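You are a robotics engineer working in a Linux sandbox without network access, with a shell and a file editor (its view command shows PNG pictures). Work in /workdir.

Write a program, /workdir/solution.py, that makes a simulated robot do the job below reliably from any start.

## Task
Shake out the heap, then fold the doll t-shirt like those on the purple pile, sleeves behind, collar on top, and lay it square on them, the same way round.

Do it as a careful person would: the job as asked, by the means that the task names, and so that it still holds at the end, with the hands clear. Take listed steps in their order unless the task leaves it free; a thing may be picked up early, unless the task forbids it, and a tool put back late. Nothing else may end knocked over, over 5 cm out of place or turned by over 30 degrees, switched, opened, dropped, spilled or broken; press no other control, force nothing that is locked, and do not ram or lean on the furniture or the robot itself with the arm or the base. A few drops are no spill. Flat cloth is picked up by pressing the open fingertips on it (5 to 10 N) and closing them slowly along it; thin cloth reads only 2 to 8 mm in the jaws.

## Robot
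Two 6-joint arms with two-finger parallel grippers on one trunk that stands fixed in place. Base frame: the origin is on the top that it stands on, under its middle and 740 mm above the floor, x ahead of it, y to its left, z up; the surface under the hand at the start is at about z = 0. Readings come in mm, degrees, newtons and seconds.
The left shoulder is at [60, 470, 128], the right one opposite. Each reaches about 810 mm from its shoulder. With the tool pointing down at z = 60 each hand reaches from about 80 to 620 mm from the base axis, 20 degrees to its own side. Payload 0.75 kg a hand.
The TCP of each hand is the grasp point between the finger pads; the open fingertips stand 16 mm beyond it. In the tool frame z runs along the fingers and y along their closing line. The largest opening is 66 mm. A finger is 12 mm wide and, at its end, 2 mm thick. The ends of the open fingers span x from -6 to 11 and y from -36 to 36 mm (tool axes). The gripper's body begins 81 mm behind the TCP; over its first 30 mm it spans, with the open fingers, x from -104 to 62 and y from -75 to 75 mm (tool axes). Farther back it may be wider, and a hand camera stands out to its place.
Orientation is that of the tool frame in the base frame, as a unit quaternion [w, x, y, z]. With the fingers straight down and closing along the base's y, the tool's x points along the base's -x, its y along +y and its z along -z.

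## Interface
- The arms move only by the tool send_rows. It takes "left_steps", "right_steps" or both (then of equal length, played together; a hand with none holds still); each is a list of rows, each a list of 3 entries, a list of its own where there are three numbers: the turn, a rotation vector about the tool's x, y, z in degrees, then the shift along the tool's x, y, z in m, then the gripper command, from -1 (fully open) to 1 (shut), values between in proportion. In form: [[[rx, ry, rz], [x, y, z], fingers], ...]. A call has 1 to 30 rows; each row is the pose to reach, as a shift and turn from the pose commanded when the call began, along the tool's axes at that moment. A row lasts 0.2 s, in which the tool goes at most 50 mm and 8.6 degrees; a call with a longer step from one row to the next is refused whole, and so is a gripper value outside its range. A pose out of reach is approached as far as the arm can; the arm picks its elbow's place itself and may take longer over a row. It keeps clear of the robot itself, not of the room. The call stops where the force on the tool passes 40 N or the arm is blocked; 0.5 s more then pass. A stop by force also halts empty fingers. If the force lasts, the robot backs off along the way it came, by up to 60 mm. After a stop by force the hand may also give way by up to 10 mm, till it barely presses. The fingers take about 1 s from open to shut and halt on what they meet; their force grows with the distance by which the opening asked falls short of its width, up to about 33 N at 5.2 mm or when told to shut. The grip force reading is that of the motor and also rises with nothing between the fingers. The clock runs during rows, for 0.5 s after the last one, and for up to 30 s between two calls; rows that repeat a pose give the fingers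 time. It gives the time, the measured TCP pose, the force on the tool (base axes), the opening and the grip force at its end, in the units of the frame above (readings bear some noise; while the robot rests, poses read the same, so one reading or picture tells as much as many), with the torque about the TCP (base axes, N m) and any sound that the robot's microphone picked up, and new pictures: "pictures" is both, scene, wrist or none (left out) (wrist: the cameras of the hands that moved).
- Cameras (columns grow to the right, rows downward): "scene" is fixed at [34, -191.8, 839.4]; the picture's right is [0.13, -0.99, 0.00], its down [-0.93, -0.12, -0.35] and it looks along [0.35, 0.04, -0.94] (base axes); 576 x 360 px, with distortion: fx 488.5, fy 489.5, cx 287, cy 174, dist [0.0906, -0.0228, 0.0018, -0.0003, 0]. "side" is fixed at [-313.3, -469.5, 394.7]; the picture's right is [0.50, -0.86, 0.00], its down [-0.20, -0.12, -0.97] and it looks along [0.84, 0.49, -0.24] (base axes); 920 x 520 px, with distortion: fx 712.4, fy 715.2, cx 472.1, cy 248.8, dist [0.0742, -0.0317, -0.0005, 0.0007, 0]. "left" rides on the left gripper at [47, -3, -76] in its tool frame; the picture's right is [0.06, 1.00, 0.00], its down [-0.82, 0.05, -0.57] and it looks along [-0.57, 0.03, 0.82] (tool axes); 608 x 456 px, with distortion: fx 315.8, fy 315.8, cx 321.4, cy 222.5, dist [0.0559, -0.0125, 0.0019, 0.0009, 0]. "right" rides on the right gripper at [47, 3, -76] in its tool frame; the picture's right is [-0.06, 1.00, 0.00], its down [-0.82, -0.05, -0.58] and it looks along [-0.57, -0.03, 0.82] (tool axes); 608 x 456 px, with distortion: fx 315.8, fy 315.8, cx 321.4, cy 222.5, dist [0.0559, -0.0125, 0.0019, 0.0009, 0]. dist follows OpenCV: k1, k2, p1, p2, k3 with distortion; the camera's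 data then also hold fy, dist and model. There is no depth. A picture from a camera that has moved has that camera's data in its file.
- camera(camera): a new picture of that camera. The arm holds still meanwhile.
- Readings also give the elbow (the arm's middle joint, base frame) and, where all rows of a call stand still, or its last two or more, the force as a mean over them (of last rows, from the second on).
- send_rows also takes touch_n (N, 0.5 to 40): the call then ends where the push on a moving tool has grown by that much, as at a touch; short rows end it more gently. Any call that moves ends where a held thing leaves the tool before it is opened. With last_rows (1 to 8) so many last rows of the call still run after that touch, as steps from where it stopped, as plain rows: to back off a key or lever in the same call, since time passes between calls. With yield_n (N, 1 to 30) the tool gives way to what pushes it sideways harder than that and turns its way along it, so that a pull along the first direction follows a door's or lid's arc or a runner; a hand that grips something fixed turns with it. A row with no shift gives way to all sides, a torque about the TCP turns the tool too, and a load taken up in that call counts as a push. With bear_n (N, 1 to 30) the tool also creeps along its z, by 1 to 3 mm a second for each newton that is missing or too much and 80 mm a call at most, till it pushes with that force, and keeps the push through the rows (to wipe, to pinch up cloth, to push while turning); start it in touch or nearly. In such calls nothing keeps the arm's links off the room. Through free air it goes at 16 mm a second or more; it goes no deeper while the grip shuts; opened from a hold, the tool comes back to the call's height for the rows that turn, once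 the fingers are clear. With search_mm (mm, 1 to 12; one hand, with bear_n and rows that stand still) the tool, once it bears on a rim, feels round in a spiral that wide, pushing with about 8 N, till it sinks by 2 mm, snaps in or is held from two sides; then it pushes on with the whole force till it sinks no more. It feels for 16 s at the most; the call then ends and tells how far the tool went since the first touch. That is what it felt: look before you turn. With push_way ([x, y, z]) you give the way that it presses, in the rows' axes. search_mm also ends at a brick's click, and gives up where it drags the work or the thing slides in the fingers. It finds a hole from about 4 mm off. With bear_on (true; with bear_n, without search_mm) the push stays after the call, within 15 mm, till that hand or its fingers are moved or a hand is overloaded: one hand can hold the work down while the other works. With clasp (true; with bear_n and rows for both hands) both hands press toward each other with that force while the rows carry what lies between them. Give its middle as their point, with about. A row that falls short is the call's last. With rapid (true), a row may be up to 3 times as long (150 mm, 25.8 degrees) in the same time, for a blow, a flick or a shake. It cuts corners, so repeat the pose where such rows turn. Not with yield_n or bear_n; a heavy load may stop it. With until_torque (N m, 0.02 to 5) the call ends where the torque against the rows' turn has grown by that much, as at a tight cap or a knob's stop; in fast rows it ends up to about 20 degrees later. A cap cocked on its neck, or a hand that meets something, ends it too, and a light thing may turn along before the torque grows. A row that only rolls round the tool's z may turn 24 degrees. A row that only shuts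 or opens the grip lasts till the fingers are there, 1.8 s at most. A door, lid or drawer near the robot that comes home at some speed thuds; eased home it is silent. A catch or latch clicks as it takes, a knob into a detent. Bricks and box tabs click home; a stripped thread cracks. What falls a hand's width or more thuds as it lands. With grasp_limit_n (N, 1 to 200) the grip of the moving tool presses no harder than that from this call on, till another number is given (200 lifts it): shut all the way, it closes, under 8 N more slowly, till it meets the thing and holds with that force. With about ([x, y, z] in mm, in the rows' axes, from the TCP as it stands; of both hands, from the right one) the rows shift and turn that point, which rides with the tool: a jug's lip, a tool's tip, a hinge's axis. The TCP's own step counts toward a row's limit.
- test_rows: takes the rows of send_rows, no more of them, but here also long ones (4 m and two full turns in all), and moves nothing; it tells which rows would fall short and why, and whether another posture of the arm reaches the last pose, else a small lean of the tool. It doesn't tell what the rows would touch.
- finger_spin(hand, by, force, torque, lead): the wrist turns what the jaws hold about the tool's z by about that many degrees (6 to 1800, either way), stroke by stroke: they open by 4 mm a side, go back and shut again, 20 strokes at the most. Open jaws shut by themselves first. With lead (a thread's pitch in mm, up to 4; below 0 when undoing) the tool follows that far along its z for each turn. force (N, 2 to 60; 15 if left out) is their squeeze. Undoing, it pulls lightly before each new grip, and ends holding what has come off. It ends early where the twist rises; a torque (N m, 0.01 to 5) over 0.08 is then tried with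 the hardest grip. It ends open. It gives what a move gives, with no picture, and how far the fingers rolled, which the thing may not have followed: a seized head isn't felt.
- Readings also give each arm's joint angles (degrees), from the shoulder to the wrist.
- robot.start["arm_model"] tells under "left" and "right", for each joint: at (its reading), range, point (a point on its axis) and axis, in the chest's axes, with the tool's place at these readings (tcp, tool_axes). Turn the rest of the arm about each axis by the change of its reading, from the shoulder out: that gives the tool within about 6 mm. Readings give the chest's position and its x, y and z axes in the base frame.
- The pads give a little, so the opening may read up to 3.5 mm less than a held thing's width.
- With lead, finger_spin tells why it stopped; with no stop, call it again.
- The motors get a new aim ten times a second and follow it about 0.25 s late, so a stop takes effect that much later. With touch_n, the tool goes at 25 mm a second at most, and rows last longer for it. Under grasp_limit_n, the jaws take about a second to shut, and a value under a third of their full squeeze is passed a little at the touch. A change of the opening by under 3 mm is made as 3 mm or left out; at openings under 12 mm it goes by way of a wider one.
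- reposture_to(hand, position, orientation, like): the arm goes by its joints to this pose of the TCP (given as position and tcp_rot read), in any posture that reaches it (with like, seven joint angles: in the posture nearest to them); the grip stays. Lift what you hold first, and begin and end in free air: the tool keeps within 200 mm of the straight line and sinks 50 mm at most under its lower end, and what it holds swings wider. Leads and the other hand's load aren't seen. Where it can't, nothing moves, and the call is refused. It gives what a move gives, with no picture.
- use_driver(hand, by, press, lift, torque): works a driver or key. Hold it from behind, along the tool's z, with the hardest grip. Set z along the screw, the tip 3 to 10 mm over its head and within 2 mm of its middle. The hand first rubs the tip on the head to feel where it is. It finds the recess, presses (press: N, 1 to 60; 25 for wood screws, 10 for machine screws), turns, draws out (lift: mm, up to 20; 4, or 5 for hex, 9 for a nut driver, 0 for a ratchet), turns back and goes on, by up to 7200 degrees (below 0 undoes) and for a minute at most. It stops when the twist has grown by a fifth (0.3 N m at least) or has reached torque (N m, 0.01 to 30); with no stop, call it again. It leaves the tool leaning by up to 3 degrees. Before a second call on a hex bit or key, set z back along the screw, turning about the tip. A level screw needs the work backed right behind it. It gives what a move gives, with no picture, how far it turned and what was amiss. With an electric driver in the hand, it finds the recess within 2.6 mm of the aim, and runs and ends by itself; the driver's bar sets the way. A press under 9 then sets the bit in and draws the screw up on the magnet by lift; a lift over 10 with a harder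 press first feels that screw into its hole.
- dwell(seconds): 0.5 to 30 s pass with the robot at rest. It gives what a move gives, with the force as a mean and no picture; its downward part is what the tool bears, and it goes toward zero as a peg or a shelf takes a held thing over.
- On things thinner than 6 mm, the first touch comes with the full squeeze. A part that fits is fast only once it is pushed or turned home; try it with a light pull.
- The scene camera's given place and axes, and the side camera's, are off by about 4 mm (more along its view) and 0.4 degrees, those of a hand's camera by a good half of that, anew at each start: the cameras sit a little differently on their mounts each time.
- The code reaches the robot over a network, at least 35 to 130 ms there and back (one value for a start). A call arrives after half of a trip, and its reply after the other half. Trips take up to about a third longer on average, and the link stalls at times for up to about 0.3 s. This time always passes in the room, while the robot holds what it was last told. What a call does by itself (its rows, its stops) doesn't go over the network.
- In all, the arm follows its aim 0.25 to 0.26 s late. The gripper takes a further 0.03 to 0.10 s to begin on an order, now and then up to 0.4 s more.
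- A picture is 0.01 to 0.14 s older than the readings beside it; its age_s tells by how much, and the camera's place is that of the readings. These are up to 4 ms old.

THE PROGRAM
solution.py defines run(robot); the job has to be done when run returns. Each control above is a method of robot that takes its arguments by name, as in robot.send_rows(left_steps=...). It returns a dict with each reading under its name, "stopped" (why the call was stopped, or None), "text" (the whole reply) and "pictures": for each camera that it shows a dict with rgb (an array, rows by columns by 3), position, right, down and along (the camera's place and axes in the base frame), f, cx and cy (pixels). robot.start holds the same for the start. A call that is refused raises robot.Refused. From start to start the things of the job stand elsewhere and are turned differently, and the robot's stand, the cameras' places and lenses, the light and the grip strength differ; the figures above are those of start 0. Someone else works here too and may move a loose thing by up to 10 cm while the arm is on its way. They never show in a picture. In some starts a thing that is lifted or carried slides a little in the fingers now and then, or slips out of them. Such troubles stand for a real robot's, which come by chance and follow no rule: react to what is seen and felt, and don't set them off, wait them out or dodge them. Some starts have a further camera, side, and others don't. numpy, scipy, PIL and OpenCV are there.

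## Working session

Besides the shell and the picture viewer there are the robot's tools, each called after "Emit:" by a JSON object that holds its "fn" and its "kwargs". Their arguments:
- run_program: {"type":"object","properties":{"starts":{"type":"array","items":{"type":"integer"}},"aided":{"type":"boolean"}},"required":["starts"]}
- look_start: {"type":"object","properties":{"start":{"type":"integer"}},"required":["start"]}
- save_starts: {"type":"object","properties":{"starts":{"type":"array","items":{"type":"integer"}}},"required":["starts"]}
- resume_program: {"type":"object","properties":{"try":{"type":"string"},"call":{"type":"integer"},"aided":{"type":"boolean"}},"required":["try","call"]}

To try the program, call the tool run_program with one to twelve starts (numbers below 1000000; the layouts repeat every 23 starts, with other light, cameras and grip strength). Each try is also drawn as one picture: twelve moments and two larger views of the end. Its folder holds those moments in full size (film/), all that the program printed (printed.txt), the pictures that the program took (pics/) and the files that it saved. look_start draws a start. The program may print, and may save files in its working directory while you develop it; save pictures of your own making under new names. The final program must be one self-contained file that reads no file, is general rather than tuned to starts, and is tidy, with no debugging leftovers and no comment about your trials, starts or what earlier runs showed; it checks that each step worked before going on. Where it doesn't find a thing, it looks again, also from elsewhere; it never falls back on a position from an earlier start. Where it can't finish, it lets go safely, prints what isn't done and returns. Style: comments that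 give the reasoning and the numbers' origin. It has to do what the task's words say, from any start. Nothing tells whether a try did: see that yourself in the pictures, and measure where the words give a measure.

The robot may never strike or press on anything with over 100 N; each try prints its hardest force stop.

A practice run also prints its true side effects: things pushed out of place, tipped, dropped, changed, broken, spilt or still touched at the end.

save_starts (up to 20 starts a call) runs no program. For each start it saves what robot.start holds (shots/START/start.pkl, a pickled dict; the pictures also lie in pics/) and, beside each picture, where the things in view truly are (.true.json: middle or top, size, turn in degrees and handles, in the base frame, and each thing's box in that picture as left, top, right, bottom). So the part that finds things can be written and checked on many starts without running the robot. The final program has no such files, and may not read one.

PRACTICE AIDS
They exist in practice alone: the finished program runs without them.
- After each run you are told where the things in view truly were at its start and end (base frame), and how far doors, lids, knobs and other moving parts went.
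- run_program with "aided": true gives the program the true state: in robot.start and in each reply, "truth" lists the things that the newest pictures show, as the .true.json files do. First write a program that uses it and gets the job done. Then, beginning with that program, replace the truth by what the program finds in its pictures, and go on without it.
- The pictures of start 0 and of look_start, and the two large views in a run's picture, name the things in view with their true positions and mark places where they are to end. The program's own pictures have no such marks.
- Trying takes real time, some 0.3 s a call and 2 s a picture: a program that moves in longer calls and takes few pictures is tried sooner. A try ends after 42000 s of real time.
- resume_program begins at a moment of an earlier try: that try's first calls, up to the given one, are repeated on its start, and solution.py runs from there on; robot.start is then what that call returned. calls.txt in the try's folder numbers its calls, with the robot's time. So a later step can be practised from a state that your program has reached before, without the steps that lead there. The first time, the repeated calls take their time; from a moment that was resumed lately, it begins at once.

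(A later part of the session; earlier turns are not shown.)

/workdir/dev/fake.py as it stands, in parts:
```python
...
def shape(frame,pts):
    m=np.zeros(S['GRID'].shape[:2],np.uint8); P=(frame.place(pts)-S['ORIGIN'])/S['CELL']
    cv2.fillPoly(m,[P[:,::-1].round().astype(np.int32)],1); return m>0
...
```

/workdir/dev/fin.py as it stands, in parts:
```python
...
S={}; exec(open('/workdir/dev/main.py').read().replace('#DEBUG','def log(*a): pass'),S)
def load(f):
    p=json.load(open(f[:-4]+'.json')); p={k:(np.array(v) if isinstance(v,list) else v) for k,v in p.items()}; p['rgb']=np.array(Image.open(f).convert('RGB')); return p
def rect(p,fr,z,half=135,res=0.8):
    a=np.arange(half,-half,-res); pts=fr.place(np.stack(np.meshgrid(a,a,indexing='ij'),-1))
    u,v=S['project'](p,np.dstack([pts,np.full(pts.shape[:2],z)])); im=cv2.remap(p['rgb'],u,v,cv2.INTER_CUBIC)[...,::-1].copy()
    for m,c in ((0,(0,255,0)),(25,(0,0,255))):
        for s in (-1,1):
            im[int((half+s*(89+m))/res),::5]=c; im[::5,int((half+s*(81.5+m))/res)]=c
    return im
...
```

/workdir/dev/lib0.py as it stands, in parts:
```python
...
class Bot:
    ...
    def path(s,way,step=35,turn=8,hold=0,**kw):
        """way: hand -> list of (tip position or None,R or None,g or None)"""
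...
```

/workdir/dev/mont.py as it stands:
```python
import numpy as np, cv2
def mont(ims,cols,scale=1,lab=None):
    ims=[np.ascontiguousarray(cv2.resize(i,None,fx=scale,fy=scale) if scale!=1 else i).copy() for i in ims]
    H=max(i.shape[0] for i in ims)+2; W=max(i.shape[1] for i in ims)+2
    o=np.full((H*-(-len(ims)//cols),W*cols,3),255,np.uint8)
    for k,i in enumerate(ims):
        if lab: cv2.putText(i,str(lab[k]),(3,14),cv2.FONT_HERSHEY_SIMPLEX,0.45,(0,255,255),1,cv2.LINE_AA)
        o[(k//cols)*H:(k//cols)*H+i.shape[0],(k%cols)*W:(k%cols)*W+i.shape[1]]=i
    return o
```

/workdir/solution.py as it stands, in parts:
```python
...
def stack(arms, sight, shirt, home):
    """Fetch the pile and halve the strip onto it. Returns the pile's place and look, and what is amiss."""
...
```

```bash
cd /workdir && python3 - <<'E'
import sys,cv2,glob,numpy as np
sys.path.insert(0,'dev')
from mont import mont
fs=sorted(glob.glob('runs/069_start356/pics/*scene.png'))
print([f.split('/')[-1][:3] for f in fs])
ims=[cv2.resize(cv2.imread(f),(384,240)) for f in fs]
cv2.imwrite('view/c.png',mont(ims,4,1,[f.split('/')[-1][:-4] for f in fs]))
E
grep -n "^def \|^class \|^    def " solution.py
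```

```text
['000', '002', '007', '041', '046', '062', '078', '083', '085', '096', '106', '113', '121', '155', '159', '163', '169', '177', '189', '193']
18:class Halt(Exception):
27:def unit(deg):
31:def heading(v):
35:def wrap(deg):
39:def at(xy, z):
43:def leaning(lean):
48:class Frame:
51:    def __init__(self, origin, angle):
55:    def place(self, points):
58:    def local(self, points):
61:    def moved(self, ahead, left=0.0):
64:    def toward(self, other, part):
68:    def miss(self, other):
73:class Pose(namedtuple('Pose', 'tip yaw lean width')):
78:    def axes(self):
82:    def but(self, **changes):
85:    def shifted(self, xy, z=0.0):
88:    def raised(self, z):
91:    def toward(self, other, part):
110:def radial(hand, xy):
115:def elbow_of(hand, wrist):
124:def wrist_angles(hand, pose):
135:def strain(hand, pose):
152:def eased(hand, pose):
166:def balls(hand, pose):
173:def clearance(left, right):
179:def room(hand, pose):
188:def rows_between(a, b, step, turn):
195:class Arms:
198:    def __init__(self, robot):
205:    def width(self, hand):
208:    def measured(self, hand):
216:    def picture(self, camera):
221:    def steps(self, hand, poses):
229:    def play(self, rows, **options):
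251:    def attempt(self, ways, step=45.0, rest=0, **options):
270:    def move(self, ways, **options):
274:    def lag(self, hand):
278:    def allowing(self, ways):
283:    def press(self, rows, force):
288:    def pinch(self, hands):
303:def bend_elbow(arms, hand):
320:def park(arms, aloft=False):
336:def project(picture, points):
349:class View:
353:    def __init__(self, picture, height, offset=NIL, hidden=NOTHING):
368:    def known(self):
371:    def fill(self, other):
377:def sample(field, points):
382:def depth_map(mask, known=True):
389:def blobs(mask, least):
399:def cleaned(mask, least):
404:def purple_things(view):
409:def prints(mask):
414:def outline(mask):
419:def offset_between(view, other, xy, radius, reach):
442:def overlook(arms, hand, spot):
452:def fill_in(arms, view, spots, hidden):
468:def mirrored(side):
472:def edge_points(line):
483:def fit_edges(parts, centre, reach, angles):
495:    def misfit(spots, angle):  # a stray edge counts 15 at most and an unknown one 4, as a poor match
501:    def best_of(centre, reach, step, choices):
512:def fit_near(parts, guess, reach, swing):
545:def footprint(pile, margin):
550:def around(mask):
555:def see_shirt(arms, pile, spots=()):
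572:def see_lying(arms, pile, guess):
593:def top_face(view, mask):
599:def fit_pile(view, look, guess):
613:def pile_views(arms, height, guess, hidden):
621:def see_pile(arms, look, guess=None, hidden=NOTHING):
630:def fold_end(view, pile, slivers=NOTHING):
636:def see_top(arms, pile):
673:def grasp_options(hand, mask, spot, closings, facing, width, tilts=range(-35, 51, 5)):
700:def choose(options, gap=40.0):
709:def set_down(arms, aims):
720:def step_over(arms, aims):
730:def touch(arms, sight, grasps, height=0.0):
747:def gather(arms, aims, nudges):
766:def take(arms, sight, options):
775:def carry(arms, ways, **options):
782:def together(*stations):
787:def let_go(arms, aways):
794:def slip_off(arms, back):
804:def release(arms):
815:def press_and_slide(arms, rows, force=5.0):
831:def abreast(centre, z, half, turn=0.0, leans=(24.0, 24.0)):
838:def shake_out(arms, sight, again):
869:def strayed(shirt):
875:def smooth(arms, shirt):
892:def tuck(arms, sight, shirt):
911:    def way(*stations):  # each tells how far out, how high, and how far the hands have rolled over with the fold
925:def turn_strip(arms, shirt):
929:    def way(ahead, apart, z, turn):
937:def make_strip(arms, pile):
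983:def swept(spot, angle, shift, turn):
988:def pushed(pile, shift, turn):
993:def side_of(shift):
997:def push_price(shift, turn):
1005:def hindrance(free, spot, angle, shift, turn):
1007:    def space(points):
1024:def plan_push(free, pile, goal, slack):
1048:def pusher(pile, side, bend, gap, flip):
1067:def push(arms, pile, shift, turn, look):
1074:    def way(flip):  # the pile's place is seen within 20 mm, and its shirts lie up to 15 apart
1077:    def awkwardness(flip):  # the hand may face the pile or away from it
1105:def bring(arms, pile, look, goal, slack, taken=NOTHING):
1130:def waist_marks(view, frame, side):
1138:def take_waist(arms, sight, shirt):
1177:def taken_along(view, pile):
1191:def halve_onto(arms, waist, grips, pile):
1198:    def station(part, z, most=0.0, swing=0.0, goal=pile):
1214:    def go(*stations):
1237:def draw_back(arms, pile, former):
1250:def lay_on(arms, sight, shirt, pile):
1268:def top_left(pile, collar):
1273:def best_left(pile, look, collar):
1285:def swing_top(arms, pile, off):
1297:def centre_top(arms, pile):
1307:def line_up_folds(arms, pile, look, before):
1315:def flaws(pile, look, collar):
1326:def sheared(arms, pile):
1332:def clear_of_arm(place):
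1340:def stack(arms, sight, shirt, home):
1353:def run(robot):
```

View /workdir/view/c.png

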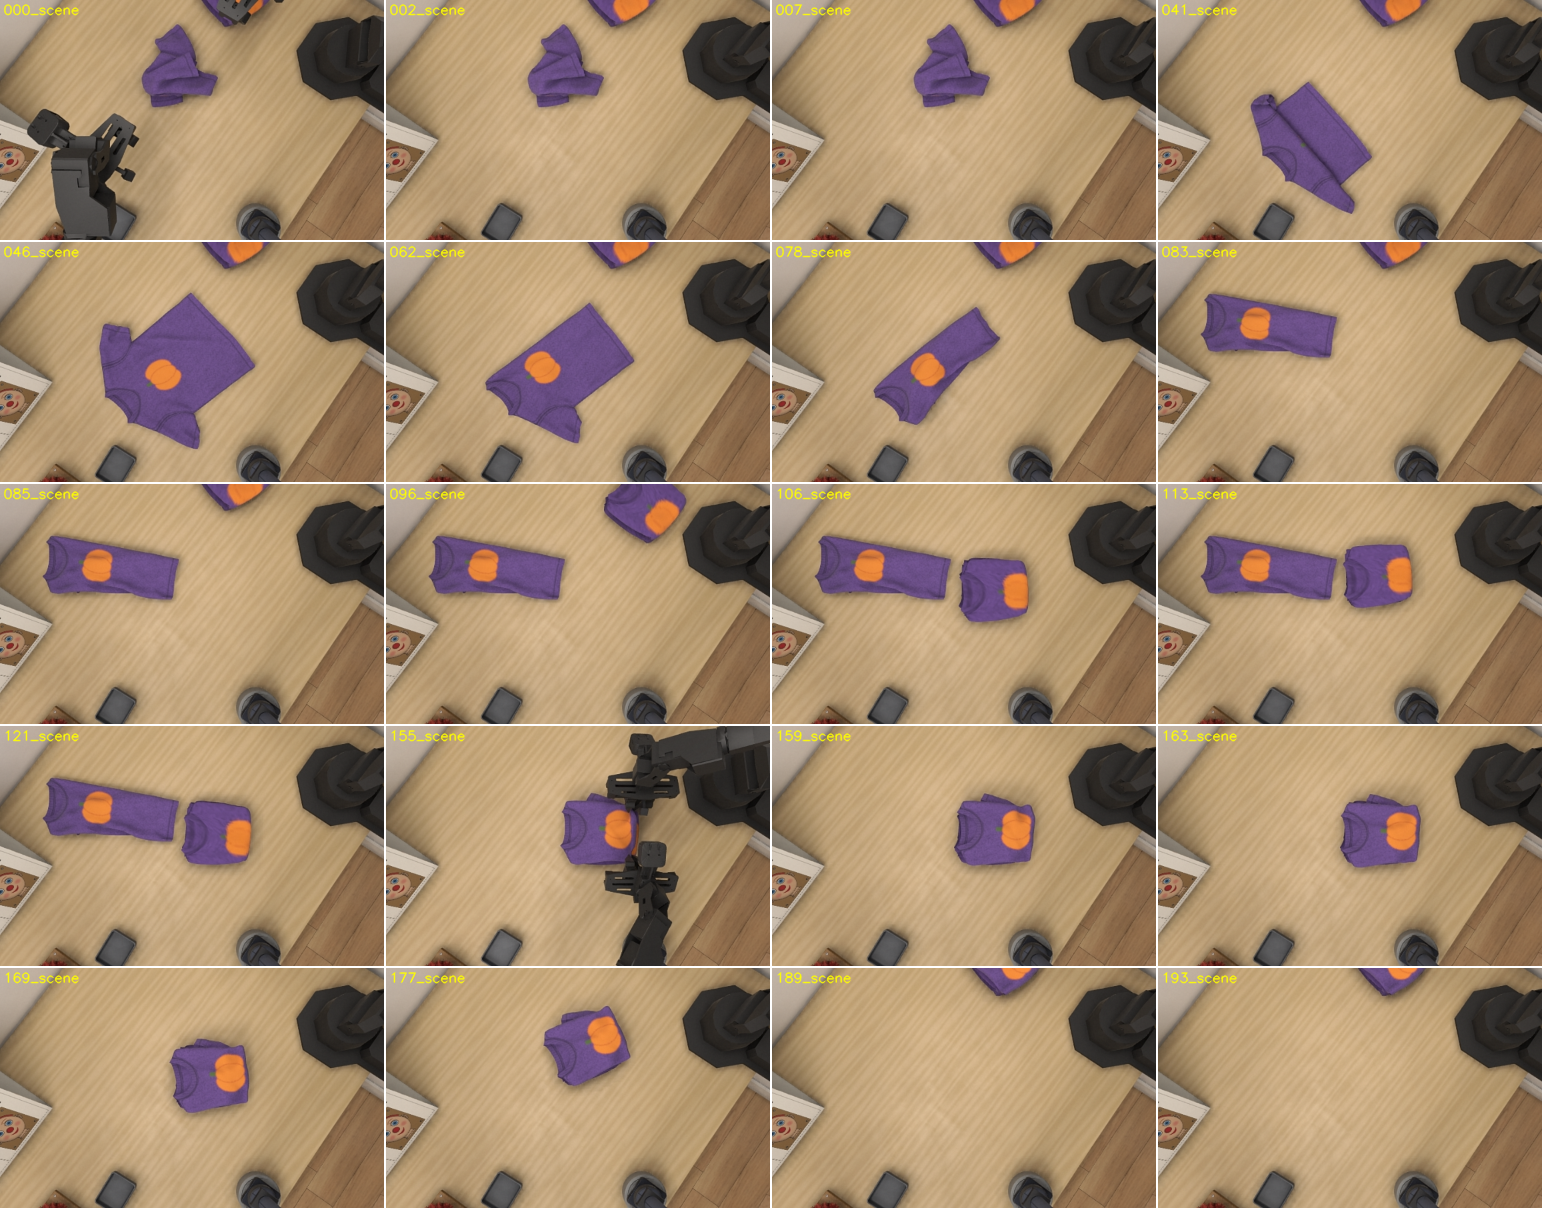

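```bash
cd /workdir && sed -n 100,140p runs/069_start356/calls.txt | tr '\n' ';'; echo; python3 - <<'E'
import sys,cv2,glob,numpy as np
sys.path.insert(0,'dev')
from fin import *
fs=[f for f in sorted(glob.glob('runs/069_start356/pics/*.png')) if 121<int(f.split('/')[-1][:3])<155]
print([f.split('/')[-1] for f in fs])
ims=[cv2.resize(cv2.imread(f),(450,338)) for f in fs]; lab=[f.split('/')[-1][:-4] for f in fs]
for n in ('163','177'):
    p=load(f'runs/069_start356/pics/{n}_scene.png')
    # rectify about the stack's centre
    g=np.stack(np.meshgrid(np.arange(50,750,2.),np.arange(-700,300,2.),indexing='ij'),-1)
    u,v=S['project'](p,np.dstack([g,np.full(g.shape[:2],48.)])); im=cv2.remap(p['rgb'],u,v,cv2.INTER_LINEAR)
    hsv=cv2.cvtColor(im,cv2.COLOR_RGB2HSV); m=((hsv[...,0]>118)&(hsv[...,0]<150)&(hsv[...,1]>70)).astype(np.uint8)
    k,l,st,c=cv2.connectedComponentsWithStats(m); k=1+np.argmax(st[1:,4]); pts=g[l==k].astype(np.float32)
    (cx,cy),(w,h),a=cv2.minAreaRect(pts); print(n,cx,cy,w,h,a)
    a=(a+45)%90-45
    r=rect(p,S['Frame']((cx,cy),a),48.)
    ims.append(cv2.copyMakeBorder(r,0,338-r.shape[0],0,450-r.shape[1],cv2.BORDER_CONSTANT)); lab.append(n+' rect 0.8mm/px')
cv2.imwrite('view/d.png',mont(ims,3,1,lab))
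E
sed -n 1126,1378p solution.py
```

```text
100 223.9 s send_rows;101 224.0 s camera;102 224.8 s send_rows;103 225.6 s send_rows;104 228.1 s send_rows;105 230.5 s send_rows;106 230.6 s camera;107 230.8 s camera;108 232.2 s send_rows;109 233.0 s send_rows;110 233.8 s send_rows;111 236.2 s send_rows;112 236.3 s camera;113 237.8 s send_rows;114 238.6 s send_rows;115 239.4 s send_rows;116 241.8 s send_rows;117 241.9 s camera;118 243.4 s send_rows;119 244.2 s send_rows;120 245.0 s send_rows;121 247.4 s send_rows;122 247.5 s camera;123 256.6 s send_rows;124 258.4 s send_rows;125 260.0 s send_rows;126 261.7 s send_rows;127 262.9 s send_rows;128 264.2 s send_rows;129 265.7 s send_rows;130 265.8 s camera;131 267.0 s send_rows;132 269.4 s send_rows;133 273.1 s send_rows;134 273.2 s camera;135 276.6 s send_rows;136 280.1 s send_rows;137 283.3 s send_rows;138 283.4 s camera;139 287.2 s send_rows;140 288.9 s send_rows;
['123_right.png', '128_left.png', '129_right.png', '135_left.png', '140_left.png', '146_left.png']
163 238.99024963378906 -192.7122039794922 192.1134033203125 180.0631103515625 32.905242919921875
177 329.14703369140625 -221.0882568359375 188.64842224121094 173.21356201171875 59.03623962402344
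WAIST = -182.0  # the last crease: a folded shirt's length from the collar, and the fold's round
FOLD_END = -75.0  # where the pinches end on the pile; the fold bulges 15 beyond them


def waist_marks(view, frame, side):
    """From a place on the waist, how far ahead the print begins and how far left a side's edge is; NaN if unseen."""
    near = (np.abs(frame.local(GRID)) < 125.0).all(-1)
    mark, cloth = (frame.local(GRID[cleaned(mask & near, 150.0)]) for mask in (view.orange, view.cloth))
    band = side * cloth[np.abs(cloth[:, 0]) < 12.0, 1]
    return np.array([mark[:, 0].min() if len(mark) else np.nan, side * band.max() if len(band) else np.nan])


def take_waist(arms, sight, shirt):
    """Pinch body and flap near both ends of the last crease. Returns the waist's frame and the places held in it."""
    rough, sides = shirt.frame.moved(WAIST), dict(zip(HANDS, (1, -1)))
    print_ends, edges = zip(*(waist_marks(sight.view, rough, side) for side in sides.values()))
    # The print is a nearer and surer mark than the collar. It ends 8 short of the crease.
    waist = rough.moved(np.clip(print_ends[0] - 8.0, -30.0, 30.0), np.mean(edges))
    half = max(np.ptp(edges) / 2, 68.0)  # less would crowd the hands
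    # Near the edges the crease stays straight, but much nearer the flaps slip out. The hands are so close together
    # that they lean apart. They then touch with their fingers' corners, and gather the cloth 3 mm off their middles.
    insets, tilts = {'left': 28.0, 'right': 22.0}, {'left': range(30, 46, 5), 'right': range(-35, -19, 5)}
    spots = {hand: waist.place(sides[hand] * np.array([3.3, half - insets[hand]])) for hand in HANDS}
    grasps = choose({hand: grasp_options(hand, sight.mask, spot, [waist.angle], waist.angle - 90.0, 52.0, tilts[hand])
                     for hand, spot in spots.items()}, 28.0)
    aims = touch(arms, sight, grasps, 8.0)
    # A crease that is 10 mm askew turns the hem half by 10 degrees, and a leaning hand is off by up to 20 mm. While
    # its fingertips press, the cloth is known to be level with them, and its camera tells within 3 mm where they are.
    unsure = dict(aims)
    for tries_left in (3, 2, 1, 0):
        for hand in list(unsure):
            picture, tip, side = arms.picture(hand), arms.measured(hand).tip, sides[hand]
            from_tip = waist_marks(View(picture, tip[2]), Frame(tip[:2], waist.angle), side)
            place = waist_marks(sight.view, waist, side) - from_tip
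            miss = waist.local(spots[hand]) - place
            if not np.linalg.norm(miss) < 45.0:
                raise Halt('the shirt is no longer where it was seen')
            arms.offset[hand] = tip[:2] - waist.place(place)
            if tries_left and (np.abs(miss) > (2.5, 5.0)).any():  # the joints' play adds to each correction
                aims[hand] = unsure[hand] = aims[hand].shifted(0.85 * (spots[hand] - waist.place(place)))
            else:
                del unsure[hand]
        if unsure:
            step_over(arms, unsure)
    grips = gather(arms, aims, {hand: -5.0 * side * waist.left for hand, side in sides.items()})
    # The gathered cloth is in the hands' middles now. 5 mm outward each takes up the ripples and makes the crease taut.
    # On four plies a hand should read 6 high.
    return waist, {hand: at(waist.local(grip[:2]) + sides[hand] * np.array([-3.3, 5.0]), grip[2] - 6.0)
                   for hand, grip in grips.items()}


def taken_along(view, pile):
    """Where the pile's top shirt lies, which the trailing cloth may have slid back by up to 45 mm.

    Its fold, 86 behind its middle, shows behind the hands, and after 15 mm so does the whole width of its print. The
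    cloth leads its collar, 150 from there, so a print that is off to one side means that it has turned about that.
    """
    # The left hand may hide all but a sliver of the fold, which counts where it has the print's unmistakable colour.
    slid = np.clip(fold_end(view, pile, view.orange) + 86.0, -45.0, 0.0)
    mark = pile.local(GRID[cleaned(view.orange, 150.0)])
    across = mark[mark[:, 0] < -80.0, 1]
    aside = (across.min() + across.max()) / 2 if slid < -15.0 and len(across) and np.ptp(across) > 80.0 else 0.0
    return Frame(pile.place([slid, 0.57 * aside]), pile.angle - np.degrees(aside / 150.0))


def halve_onto(arms, waist, grips, pile):
    """Lift the strip at the waist and draw it over the pile: the hem half trails underneath, the collar half on top.

    Returns where it is laid.
    """
    held = dict(arms.pose)

    def station(part, z, most=0.0, swing=0.0, goal=pile):
        # The hands come into line with the pile by half way, so that the cloth has time to follow. They roll back by
        # at most so much, as the mast allows, to lay the pinched ridge down.
        ahead, left, angle = goal.miss(waist)
        astray = max(0.0, 1.0 - 2.0 * part)
        now = Frame(goal.place([ahead + part * (FOLD_END - ahead), astray * left]), goal.angle + astray * angle + swing)
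        turn = Frame(NIL, now.angle - waist.angle)
        poses = {}
        for hand, pose in held.items():
            tip = at(now.place(grips[hand][:2]) + arms.offset[hand], z + grips[hand][2])
            rolled = [eased(hand, Pose(tip, pose.yaw + turn.angle, turn.place(pose.lean) + roll * now.ahead, 0.0))
                      for roll in np.arange(most, -25.0, -4.0)]
            fitting = (option for option in rolled if room(hand, option) > 16 and strain(hand, option) == 0)
            poses[hand] = next(fitting, rolled[-1])
        return poses

    def go(*stations):
        carry(arms, arms.allowing(together(*stations)), step=22)

    # The hands stay low till the hem half has turned over, as its side folds would spring open if it hung free. Then
    # they rise, so that the hem is drawn up over the pile's edge rather than against it. Each leg takes up the lag.
    carry(arms, together(station(0.04, 48.0)), step=22)
    go(station(0.22, 81.0))
    go(station(0.45, 90.0))
    go(station(0.62, 100.0))
    go(station(0.78, 106.0))
    go(station(0.87, 94.0, 4.0), station(0.94, 70.0, 8.0))
    picture, aside = arms.picture('scene'), ~footprint(pile, 90.0)
    goal = taken_along(View(picture, PILE.face, hidden=aside), pile)
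    # The collar shows too. Over the last 20 mm the hands turn the crease so as to bring it about half way to the
    # middle, but by no more than 8 degrees, which keeps the fold's corners within 10 mm of the pile's.
    view = View(picture, PILE.face + 12.0, hidden=aside)
    collar, misfit = fit_near([(view.cloth, view.known, COLLAR)], pile.moved(105.0), 35.0, 12.0)
    swing = np.clip(0.8 * np.degrees(pile.miss(collar)[1] / WAIST), -8.0, 8.0) if misfit < 5.0 else 0.0
    go(station(1.0, 56.0, 8.0, swing, goal))
    let_go(arms, {hand: -0.7 * goal.ahead for hand in HANDS})
    return goal


def draw_back(arms, pile, former):
    """Slide a shirt that was lost on its way off the pile, by its yoke, till it is within 90 mm of its former place."""
    for _ in range(3):
        cloth = GRID[see_shirt(arms, pile.moved(-60.0)).mask]  # its collar may have come as far as the pile's
        ahead = former.local(cloth)[:, 0]
        if ahead.max() > -90.0:
            return
        spots = np.linspace(cloth[ahead > ahead.max() - 100.0].mean(0), former.place([-110.0, 0.0]), 16)
        heights = np.interp(pile.local(spots)[:, 0] - FOLDED_HALF[0], (0.0, 60.0), (STACK_FACE, 18.0))  # down its side
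        way = [Pose(at(spot, z), former.angle - 90.0, NIL, 30.0) for spot, z in zip(spots, heights)]
        press_and_slide(arms, {'left': way})


def lay_on(arms, sight, shirt, pile):
    """Halve the strip onto the pile. If a pinch fails or slips, the waist is taken again, halved by then or not."""
    for _ in range(3):
        try:
            return halve_onto(arms, *take_waist(arms, sight, shirt), pile)
        except Halt as why:
            trouble = why
        release(arms)
        draw_back(arms, pile, shirt.frame)
        sight, shirt = see_lying(arms, pile, shirt.frame)
    raise trouble


# ---------------------------------------------------------------- squaring the pile
COLLAR_END = 85.0  # where a folded shirt's collar belongs, from its middle
SHOULDERS, YOKE = -28.0, -52.0  # from the collar to the packet's corners, and to just under the neckline


def top_left(pile, collar):
    """How far left of the pile's middle the new shirt lies at its shoulders."""
    return pile.local(collar.place([SHOULDERS, 0.0]))[1]


def best_left(pile, look, collar):
    """Where it lies best: in the middle, unless a side fold has unrolled.

    Whether that is the right one at the shoulder or the left one at the hem, the collar half belongs farther left by
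    half as much, up to 10 mm. Only what stands out 5 mm beyond the pile's side can be told from the pile.
    """
    across = look.rim[look.rim[:, 0] > -10.0, 1]
    beyond = {side: (side * across).max() - FOLDED_HALF[1] for side in (1, -1)}
    unrolled = [out - side * top_left(pile, collar) for side, out in beyond.items() if out > 5.0]
    return np.clip(max(unrolled, default=0.0) / 2, 0.0, 10.0)


def swing_top(arms, pile, off):
    """Swing the collar half about the fold, by the yoke. Under 4 N its sleeves follow, and the pile stays."""
    pivot = pile.place([FOLD_END, 0.0])
    spot = np.array([COLLAR_END + YOKE - FOLD_END, off - 12.0 * np.sign(off)])  # on the leading side, to pull it
    # Arm and cloth trail by 8 mm. More than 12 degrees would put the fold out of square by more than is gained.
    swing = np.clip(-np.degrees((off + 8.0 * np.sign(off)) / (COLLAR_END + SHOULDERS - FOLD_END)), -12.0, 12.0)
    frames = [Frame(pivot, pile.angle + part * swing) for part in (0, 0, 0, 0, 0.25, 0.5, 0.75, 1, 1)]
    way = [Pose(at(frame.place(spot) + arms.offset['right'], STACK_FACE + 2.0), frame.angle, NIL, 60.0)
           for frame in frames]
    press_and_slide(arms, {'right': way}, 4.0)


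def centre_top(arms, pile):
    """Swing the new shirt till its shoulders lie over the pile's. Returns what see_top does."""
    pile, look, collar = see_top(arms, pile)
    off = top_left(pile, collar) - best_left(pile, look, collar) if collar else 0.0
    if abs(off) < 7.0:  # about as well as it can be seen and swung
        return pile, look, collar
    swing_top(arms, pile, off)
    return see_top(arms, pile)


def line_up_folds(arms, pile, look, before):
    """The upper shirts may have slid back on the lowest one, whose fold they then hide. A push on the folds to 15 mm
    beyond where the pile lay before meets all three. Returns the pile's new place."""
    shift = max(pile.miss(before)[0], 0.0) + 15.0
    push(arms, Frame(pile.origin + arms.offset['right'], pile.angle), complex(shift), 0.0, look)
    return see_pile(arms, look, pile)


def flaws(pile, look, collar):
    """What is seen to be amiss with the laid shirt, by the 25 mm that the task allows."""
    if collar is None:
        return ['the collar is not seen to lie flat on top']
    ahead, left, _ = pile.miss(collar)
    checks = {'the collar is off the middle': abs(left) > 25.0,
              "the collar is not at the pile's edge": abs(ahead - COLLAR_END) > 25.0,
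              'the shirt overhangs the pile': (np.abs(look.rim) > FOLDED_HALF + 25.0).any()}
    return [flaw for flaw, found in checks.items() if found]


def sheared(arms, pile):
    """Whether more than a corner of cloth shows 25 mm beyond the pile, as where a shirt did not follow the pushes."""
    view = View(arms.picture('scene'), STACK_FACE, hidden=~footprint(pile, 90.0))
    return bool(blobs(top_face(view, view.cloth) & ~footprint(pile, 25.0), 1000.0))


def clear_of_arm(place):
    """This place of the pile or, if the new shirt might touch the right arm's base there, one a little farther out."""
    out = place.origin - SHOULDER['right'][:2]
    lack = BASE_PLATE + 108.0 - np.linalg.norm(out)  # the fold lies 95 from the middle, and a push may end 13 off
    return Frame(place.origin + max(0.0, lack) * unit(heading(out)), place.angle)


# ---------------------------------------------------------------- the job
def stack(arms, sight, shirt, home):
    """Fetch the pile and halve the strip onto it. Returns the pile's place and look, and what is amiss."""
    # The pile's collar end comes to lie 25 behind the hem. The hands make up for the slack as they draw the strip.
    stage = shirt.frame.moved(-shirt.length - 25.0 - FOLDED_HALF[0])
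    fetched = bring(arms, home, PILE, stage, (22.0, 16.0, 8.0), sight.mask)
    pile, look, collar = centre_top(arms, lay_on(arms, sight, shirt, fetched))
    amiss, pile = flaws(pile, look, collar), line_up_folds(arms, pile, look, fetched)
    if amiss:  # it may take a second swing, or what stood out was the lowest shirt
        pile, look, collar = centre_top(arms, pile)
        amiss = flaws(pile, look, collar)
    return pile, look, amiss


def run(robot):
    arms, amiss = Arms(robot), []
    undone = 'the shirt is not folded'
    try:
        for hand in HANDS:
            bend_elbow(arms, hand)
        pile = see_pile(arms, PILE)
        sight, shirt = make_strip(arms, pile)
        home = see_pile(arms, PILE, pile, around(sight.mask))
        undone = 'the pile is not back in its place'
        try:
            pile, look, amiss = stack(arms, sight, shirt, home)
            taken = NOTHING
        except Halt as why:  # the pile goes back all the same
            amiss, look, taken = [f'the shirt is not laid square on the pile, as {why}'], PILE, sight.mask
            release(arms)
            pile = see_pile(arms, look, hidden=around(taken))
        # This slack leaves all its shirts well within the 50 mm and 30 degrees that they may end off.
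        pile = bring(arms, pile, look, clear_of_arm(home), (18.0, 20.0, 10.0), taken)
        park(arms, aloft=True)
        if not amiss and sheared(arms, pile):
            amiss.append('the shirts of the pile no longer lie square on each other')
    except (Halt, robot.Refused) as why:
        amiss.append(f'{undone}, as {why}')
        release(arms)
    print('Not done: ' + '; '.join(amiss) if amiss else 'The shirt lies folded on the pile.')
```

View /workdir/view/d.png

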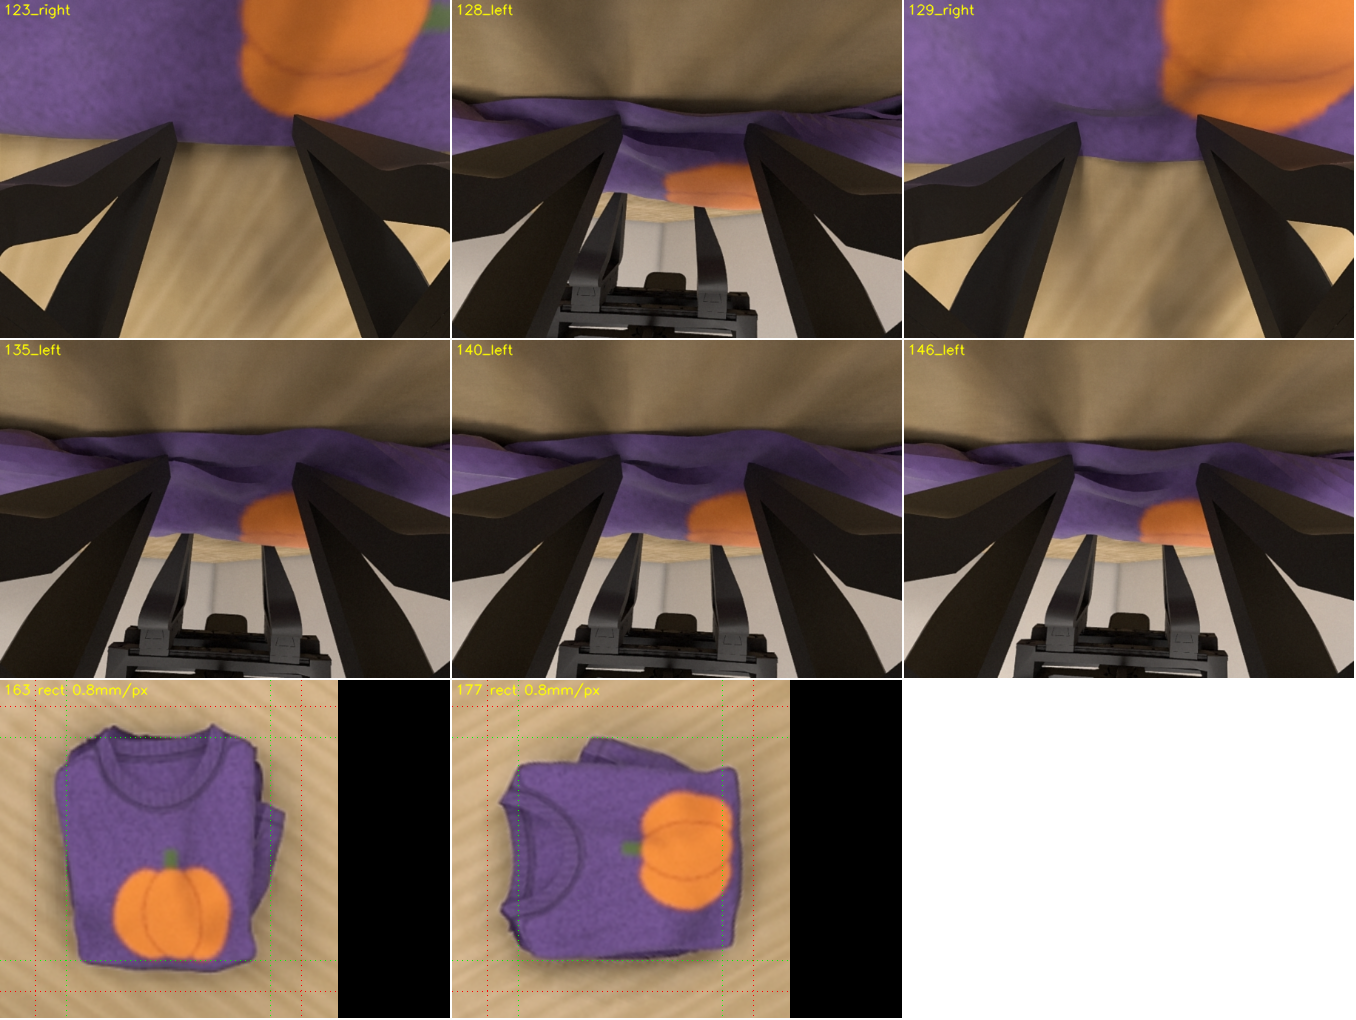

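```bash
cd /workdir && sed -n 525,670p solution.py && cat dev/mk.py && ls dev | tr '\n' ' ' && grep -n "best_left" -r dev/*.py | grep -v "^dev/main\|^dev/final" | head
```

```text
# within the pile's 81, as the springy folds unroll later on: the right one, which is made first, a little while the
# other is made, and both by up to 20 mm at the hem while the strip is halved. The hem has to stay hidden even so.
CREASES = {-1: (68.0, 64.0), 1: (78.0, 62.0)}
HALF_STRIP = 66.0  # half the width that this leaves at the hem
# A folded shirt of the pile and its print, measured from its middle. Each is 20 thick, and its face is rounded.
FOLDED_HALF = np.array([89.0, 81.5])  # half its length and width
FOLDED_SIDE = [(74.0, 15.0), (84.0, 38.0), (72.0, 52.0), (66.0, 72.0), (40.0, 80.0), (-66.0, 73.0), (-86.0, 59.0)]
PRINT_SIDE = [(-25.0, 28.0), (-45.0, 46.0), (-72.0, 46.0), (-86.0, 32.0)]
Look = namedtuple('Look', 'face rim mark')  # the height of the top face's rim, its outline and the print's
PILE = Look(33.0, *(mirrored(side) + side + mirrored(side)[:1] for side in (FOLDED_SIDE, PRINT_SIDE)))
STACK_FACE = 60.0  # with the new shirt on it

# Places for a hand to look at when something is not found. The right hand's three cover its reach between them.
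OUTSKIRTS = [(250.0, 200.0), (450.0, 120.0), (620.0, -80.0), (600.0, -380.0), (330.0, -520.0)]
LOOKOUTS = [(260.0, -440.0), (440.0, -440.0), (300.0, -290.0)]

Sight = namedtuple('Sight', 'view mask')
Shirt = namedtuple('Shirt', 'frame length open_sides misfit')  # sides are 1 for left and -1 for right


def footprint(pile, margin):
    """The cells under the pile, taken as a square, and within the margin round it."""
    return (np.abs(pile.local(GRID)) < 82.0 + margin).all(-1)


def around(mask):
    """The cells that a thing on the table may cover in a view at the pile's height, where it shifts by up to 12 mm."""
    return depth_map(mask) > -12.0


def see_shirt(arms, pile, spots=()):
    """The loose shirt: the largest purple thing beside the pile.

    The view is filled in where it misses one of the spots or cuts the shirt off. If the shirt does not show at all,
    the hands search the outskirts of the area that they reach.
    """
    park(arms)
    hidden = footprint(pile, 20.0)
    view = View(arms.picture('scene'), 5.0, hidden=hidden)  # the edge of the spread shirt is about that high
    found = purple_things(view)
    fill_in(arms, view, np.array([*spots, *(outline(found[0])[::20] if found else OUTSKIRTS)]), hidden)
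    found = purple_things(view)
    if not found:
        raise Halt('the shirt is not to be seen')
    return Sight(view, found[0])


def see_lying(arms, pile, guess):
    """Find collar and hem of the shirt that lies near the guess, and which of its sleeves still stick out."""
    spots = guess.place([(0.0, 0.0), (-15.0, 65.0), (-15.0, -65.0), (-LENGTH, 100.0), (-LENGTH, -100.0)])
    sight, everywhere = see_shirt(arms, pile, spots), ~NOTHING  # the mask is whole, so all its borders are edges
    for reach in (42.0, 140.0):  # the wider search is for a shirt that has been moved
        collar, collar_misfit = fit_near([(sight.mask, everywhere, COLLAR)], guess, reach, 18.0)
        if collar_misfit < 4.5:
            break
    edge = Frame(collar.origin, guess.angle).local(outline(sight.mask))
    length = -edge[np.abs(edge[:, 1]) < 8.0, 0].min(initial=0.0)
    upper = edge[edge[:, 0] > -170.0, 1]  # the sleeves end 146 from the collar
    open_sides = [side for side in (-1, 1) if (side * upper).max(initial=0.0) > HALF_WIDTH]
    left, right = (side * (HALF_WIDTH if side in open_sides else HALF_STRIP) for side in (1, -1))
    skirt = [(70.0, left), (0.0, left), (0.0, right), (70.0, right)]
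    hem = Frame(collar.origin, guess.angle).moved(-length)
    hem, hem_misfit = fit_near([(sight.mask, everywhere, skirt)], hem, 56.0, 18.0)
    axis = collar.origin - hem.origin
    frame = Frame(collar.origin, heading(axis))
    return sight, Shirt(frame, float(np.linalg.norm(axis)), open_sides, max(collar_misfit, hem_misfit))


def top_face(view, mask):
    """The mask without the side that the camera sees under the face, which takes up two thirds of the height."""
    side = (view.camera[:2] - GRID) * 0.67 * view.height / view.camera[2]
    return mask & sample(mask | ~view.known, GRID + side)


def fit_pile(view, look, guess):
    """Fits of the look round each print in the view, as (frame, misfit).

    A part of a square fits it four ways, so only the quarter turn round the guess is tried, if there is one.
    """
    angles = guess.angle + np.arange(-48.0, 49.0, 6.0) if guess else np.arange(0.0, 360.0, 6.0)
    for mark in prints(view.orange):
        near = view.cloth & (np.linalg.norm(GRID - GRID[mark].mean(0), axis=-1) < 190.0)  # the far corners are at 160
        if (view.purple & near).sum() > mark.sum():
            known = view.wood | near
            yield fit_edges([(top_face(view, near), known, look.rim), (mark, known, look.mark)],
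                            GRID[near].mean(0), 63.0, angles)


def pile_views(arms, height, guess, hidden):
    """One view after another: the scene camera's, then the right hand's of the guess and of the lookouts."""
    park(arms, aloft=True)
    yield View(arms.picture('scene'), height, hidden=hidden)
    for spot in ([guess.origin] if guess else []) + LOOKOUTS:
        yield View(overlook(arms, 'right', np.array(spot)), height, hidden=hidden)


def see_pile(arms, look, guess=None, hidden=NOTHING):
    """The pile's frame, from the first view that shows two thirds of it and fits its look."""
    for view in pile_views(arms, look.face, guess, hidden):
        pile, misfit = min(fit_pile(view, look, guess), key=lambda fit: fit[1], default=(None, np.inf))
        if misfit < 7.0 and view.known[footprint(pile, 0.0)].mean() > 0.65:
            return pile
    raise Halt('the pile is not to be seen')


def fold_end(view, pile, slivers=NOTHING):
    """How far ahead of the pile's middle the cloth begins: normally at the folds' end, far behind it."""
    cloth = pile.local(GRID[top_face(view, cleaned(view.cloth, 300.0) | slivers)])
    return cloth[np.abs(cloth[:, 1]) < 65.0, 0].min(initial=0.0)


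def see_top(arms, pile):
    """The pile with the new shirt on it: its frame, the look by which it is followed from now on, and the top collar.

    The collar is None where it does not show as it should.
    """
    aside = ~footprint(pile, 90.0)
    for view in pile_views(arms, STACK_FACE, pile, aside):
        fill_in(arms, view, pile.place(mirrored(FOLDED_SIDE) + FOLDED_SIDE), aside)
        things, marks = purple_things(view), prints(view.orange)
        if things and marks:
            break
    else:
        raise Halt('the folded shirt is not to be seen')
    pile = pile.moved(np.clip(fold_end(view, pile) + 95.0, -60.0, 15.0))  # the round folds show 95 behind the middle
    lines = []
    for mask in (top_face(view, things[0]), marks[0]):
        corners = cv2.approxPolyDP(pile.local(outline(mask)).astype(np.float32), 3.0, True)[:, 0]
        corners = corners[::1 if cv2.contourArea(corners, oriented=True) > 0 else -1]
        lines.append(np.vstack([corners, corners[:1]]))
    # The print tells the top collar from the pile's, whose points may show up to 20 mm beyond it.
    for beyond in (0.0, 10.0, 20.0):
        parts = [(things[0], view.known, COLLAR), (marks[0], view.known, np.array(CHEST) - [beyond, 0.0])]
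        points, misfit = fit_near(parts, pile.moved(90.0), 42.0, 18.0)
        if misfit < 4.0:
            break
    # The collar lies 13 mm lower than the packet's face, and so a little farther from the camera than it shows.
    parallax = (points.origin - view.camera[:2]) * 13.0 / (view.camera[2] - STACK_FACE)
    collar = Frame(points.origin + parallax, points.angle).moved(-beyond)
    return pile, Look(STACK_FACE, *lines), collar if misfit < 5.0 else None


# ---------------------------------------------------------------- pinching, carrying and letting go
Grasp = namedtuple('Grasp', 'pose spot cost')
# The jaws read 0 when empty, 1.4 on a fold of one ply, and 3 to 8 on one of front and back, with or without a flap.
EMPTY, TWO_PLIES, NOT_SHUT = 0.5, 2.2, 16.0
import sys,re,ast
s=open('/workdir/dev/main.py').read()
if sys.argv[1]=='dev': s=s.replace('#DEBUG\n',open('/workdir/dev/dbg2.py').read())
else: s=''.join(l for l in s.replace('\n#DEBUG\n','').splitlines(True) if not re.match(r'\s*(log|rep|snap|audit|note|truths)\(',l))
for extra in sys.argv[2:]: s+='\n\n'+open(f'/workdir/dev/{extra}.py').read()
ast.parse(s); open('/workdir/solution.py','w').write(s); print(len(s.splitlines()),'lines')
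a27.py ahead.py bias.py bias2.py bias3.py build.sh cat.sh cmp.py colfit.py core.py core_old.py cover.py dbg.py dbg2.py diverge.py dry.py dryall.sh e1.py e2.py e3.py e4.py e5.py e6.py e7.py e8.py e9.py e_halve.py e_halve2.py e_miss.py e_ret.py e_var.py ed.py edit42.py edit43.py endp.py endrel.py ends.py endside.py endv.py extra.py f1.py f3.py f4.py f7.py f8.py f9.py fake.py fillt.py fin.py final_060.py final_062.py final_063.py final_068.py flare.py foldang.py gauge.py geo.py halves.py heapedge.py hemtrace.py job.py job_014.py laid.py lay3.py leaf.py level.py lib0.py list.py looks.py lyall.py lying.py lytrue.py main.py main_031.py main_032.py main_036.py main_037.py main_038.py main_039.py main_040.py main_041.py main_042.py main_043.py main_044.py main_046.py main_047.py main_056.py main_060.py main_061.py main_062.py main_063.py main_066.py main_067.py main_new.py mid.py mids.py midv.py mk.py mont.py mont2.py moved.py near.sh p1.py pics.py probe.py push.py pushz.py pushz2.py r333.py rear.py rv.py seen.py shear.py sheet.py shoulder.py show.py side0.py sides.py sidesw.py sliver.py sliver2.py sliver3.py stages.py steer.py sym.py t1.py t2.py t3.py t4.py t5.py t6.py tail.py tops.py topu.py topv.py trace.py tracecmp.py unroll.py waist.py widths.py wipes.py x1.py x2.py x3.py x4.py x5.py x6.py x7.py x8.py x9.py dev/edit43.py:41:def best_left(pile, look, collar):
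dev/edit43.py:67:    aim = best_left(pile, look, collar) if collar else 0.0
```

```bash
cd /workdir && sed -n 334,412p solution.py; ls runs | grep -E "^0(60|63|66|67|68|69)" | tr '\n' ' '
```

```text
def project(picture, points):
    """The column and row at which the picture shows these points."""
    d = points - picture['position']
    depth = d @ picture['along']
    x, y = d @ picture['right'] / np.maximum(depth, 1), d @ picture['down'] / np.maximum(depth, 1)
    k1, k2, p1, p2, k3 = picture.get('dist', np.zeros(5))
    r2 = np.minimum(x * x + y * y, 2.5)  # farther out the lens's polynomial would fold back into the picture
    gain = 1 + r2 * (k1 + r2 * (k2 + r2 * k3))
    u = picture['cx'] + picture['f'] * (x * gain + 2 * p1 * x * y + p2 * (r2 + 2 * x * x))
    v = picture['cy'] + picture.get('fy', picture['f']) * (y * gain + p1 * (r2 + 2 * y * y) + 2 * p2 * x * y)
    return np.where(depth > 1, u, -1).astype(np.float32), v.astype(np.float32)


class View:
    """What a picture shows of a level plane at this height. Cells that are neither cloth nor wood are unknown."""
    LAYERS = ('purple', 'orange', 'cloth', 'wood')

    def __init__(self, picture, height, offset=NIL, hidden=NOTHING):
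        self.camera, self.height = np.array(picture['position']), height
        u, v = project(picture, np.dstack([GRID + offset, np.full(GRID.shape[:2], height)]))
        rgb = cv2.GaussianBlur(picture['rgb'].astype(np.float32), (0, 0), 0.6)
        self.inside = (u >= 0) & (v >= 0) & (u <= rgb.shape[1] - 1) & (v <= rgb.shape[0] - 1)
        # Ratios of colours do not change with shade. log(blue / green) is about 0.5 on the cloth, 0 on the robot,
        # -0.3 on the wood and below -0.5 on the print; log(red / blue) is 0.5 on the wood and over 0.9 on the print.
        tone = np.log(cv2.remap(rgb, u, v, cv2.INTER_LINEAR) + 4.0)
        blue, red, shown = tone[..., 2] - tone[..., 1], tone[..., 0] - tone[..., 1], self.inside & ~hidden
        self.purple = shown & (blue > 0.14) & (red > 0.08)
        self.orange = shown & (blue < -0.42) & (red - blue > 0.84)
        self.cloth = self.purple | self.orange | (shown & (red > 0.36))
        self.wood = shown & ~self.cloth & (blue < -0.12) & (tone[..., 1] > np.log(64.0))

    @property
    def known(self):
        return self.cloth | self.wood

    def fill(self, other):
        """Take from the other view what lies outside this one."""
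        for layer in self.LAYERS + ('inside',):
            setattr(self, layer, np.where(self.inside, getattr(self, layer), getattr(other, layer)))


def sample(field, points):
    index = np.clip(np.round((points - ORIGIN) / CELL).astype(int), 0, np.array(field.shape) - 1)
    return field[index[..., 0], index[..., 1]]


def depth_map(mask, known=True):
    """Distance to the mask's edge, positive inside. Borders with unknown cells do not count as its edge."""
    inside, outside = (cv2.distanceTransform(cells.astype(np.uint8), cv2.DIST_L2, 5)
                       for cells in (mask | np.logical_not(known), ~mask))
    return CELL * np.clip(np.where(mask, inside, -outside), -100, 100)


def blobs(mask, least):
    """The mask's connected parts of at least this area, largest first, without specks and holes."""
    speck = cv2.getStructuringElement(cv2.MORPH_ELLIPSE, (5, 5))
    mask = cv2.morphologyEx(mask.astype(np.uint8), cv2.MORPH_OPEN, speck)
    contours = cv2.findContours(mask, cv2.RETR_EXTERNAL, cv2.CHAIN_APPROX_NONE)[0]
    return [cv2.drawContours(np.zeros_like(mask), [contour], -1, 1, -1) > 0
            for contour in sorted(contours, key=cv2.contourArea, reverse=True)
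            if cv2.contourArea(contour) * CELL ** 2 >= least]


def cleaned(mask, least):
    """The mask without holes and without parts under this area."""
    return np.any([NOTHING] + blobs(mask, least), axis=0)


def purple_things(view):
    """Patches of cloth, largely purple, of at least an eighth of a folded shirt's area."""
    return [blob for blob in blobs(view.cloth, 3000.0) if (view.purple & blob).sum() > 0.4 * blob.sum()]


def prints(mask):
    """Patches of at least a quarter of the area of a shirt's print."""
    return blobs(mask, 1200.0)

060_start311 060_start312 060_start313 060_start314 060_start315 060_start316 060_start317 060_start318 060_start319 060_start320 060_start321 060_start322 063_start323 063_start324 063_start325 063_start326 063_start327 063_start328 063_start329 063_start330 063_start331 063_start332 063_start333 063_start334 066_start217 066_start240 066_start241 066_start252 066_start256 066_start309 066_start313 066_start318 066_start322 066_start326 066_start330 066_start333 067_start217 067_start241 067_start256 067_start302 067_start309 067_start333 068_start335 068_start336 068_start337 068_start338 068_start339 068_start340 068_start341 068_start342 068_start343 068_start344 068_start345 068_start346 069_start347 069_start348 069_start349 069_start350 069_start351 069_start352 069_start353 069_start354 069_start355 069_start356 069_start357 069_start358 
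```

```bash
cd /workdir && python3 - <<'E'
import sys,cv2,numpy as np
sys.path.insert(0,'dev')
from fin import *
ims=[rect(load(f'runs/069_start356/pics/{n}_scene.png'),S['Frame']((239.,-192.7),32.9),48.,res=0.5) for n in ('159','163')]
cv2.imwrite('view/e.png',mont(ims,2,1,['159 before swing 0.5mm/px','163 after swing']))
E
cmp solution.py dev/final_068.py && cmp solution.py runs/069_start358/solution.py && echo "solution.py = tested file"
```

```text
solution.py = tested file
```

View /workdir/view/e.png

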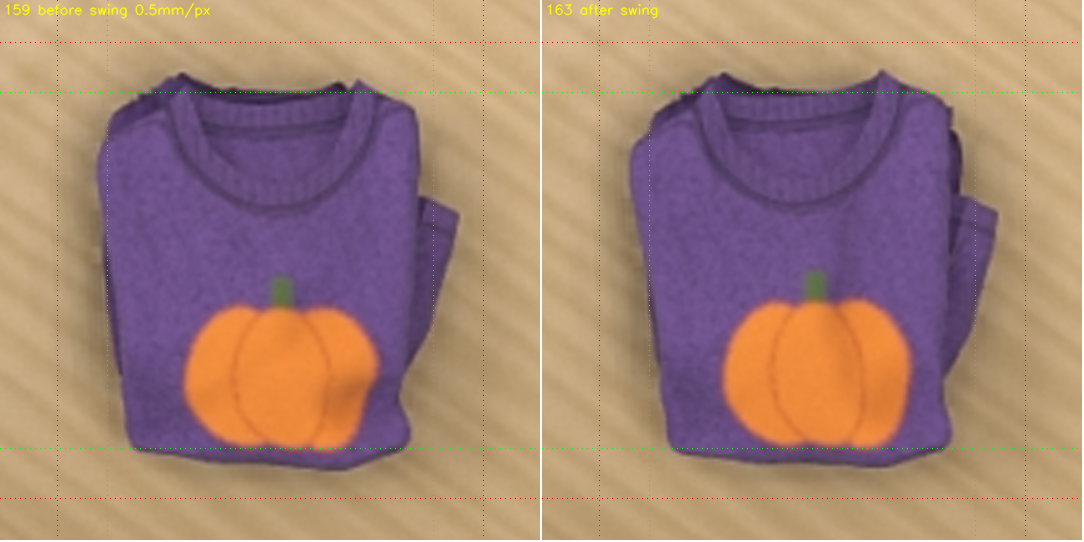

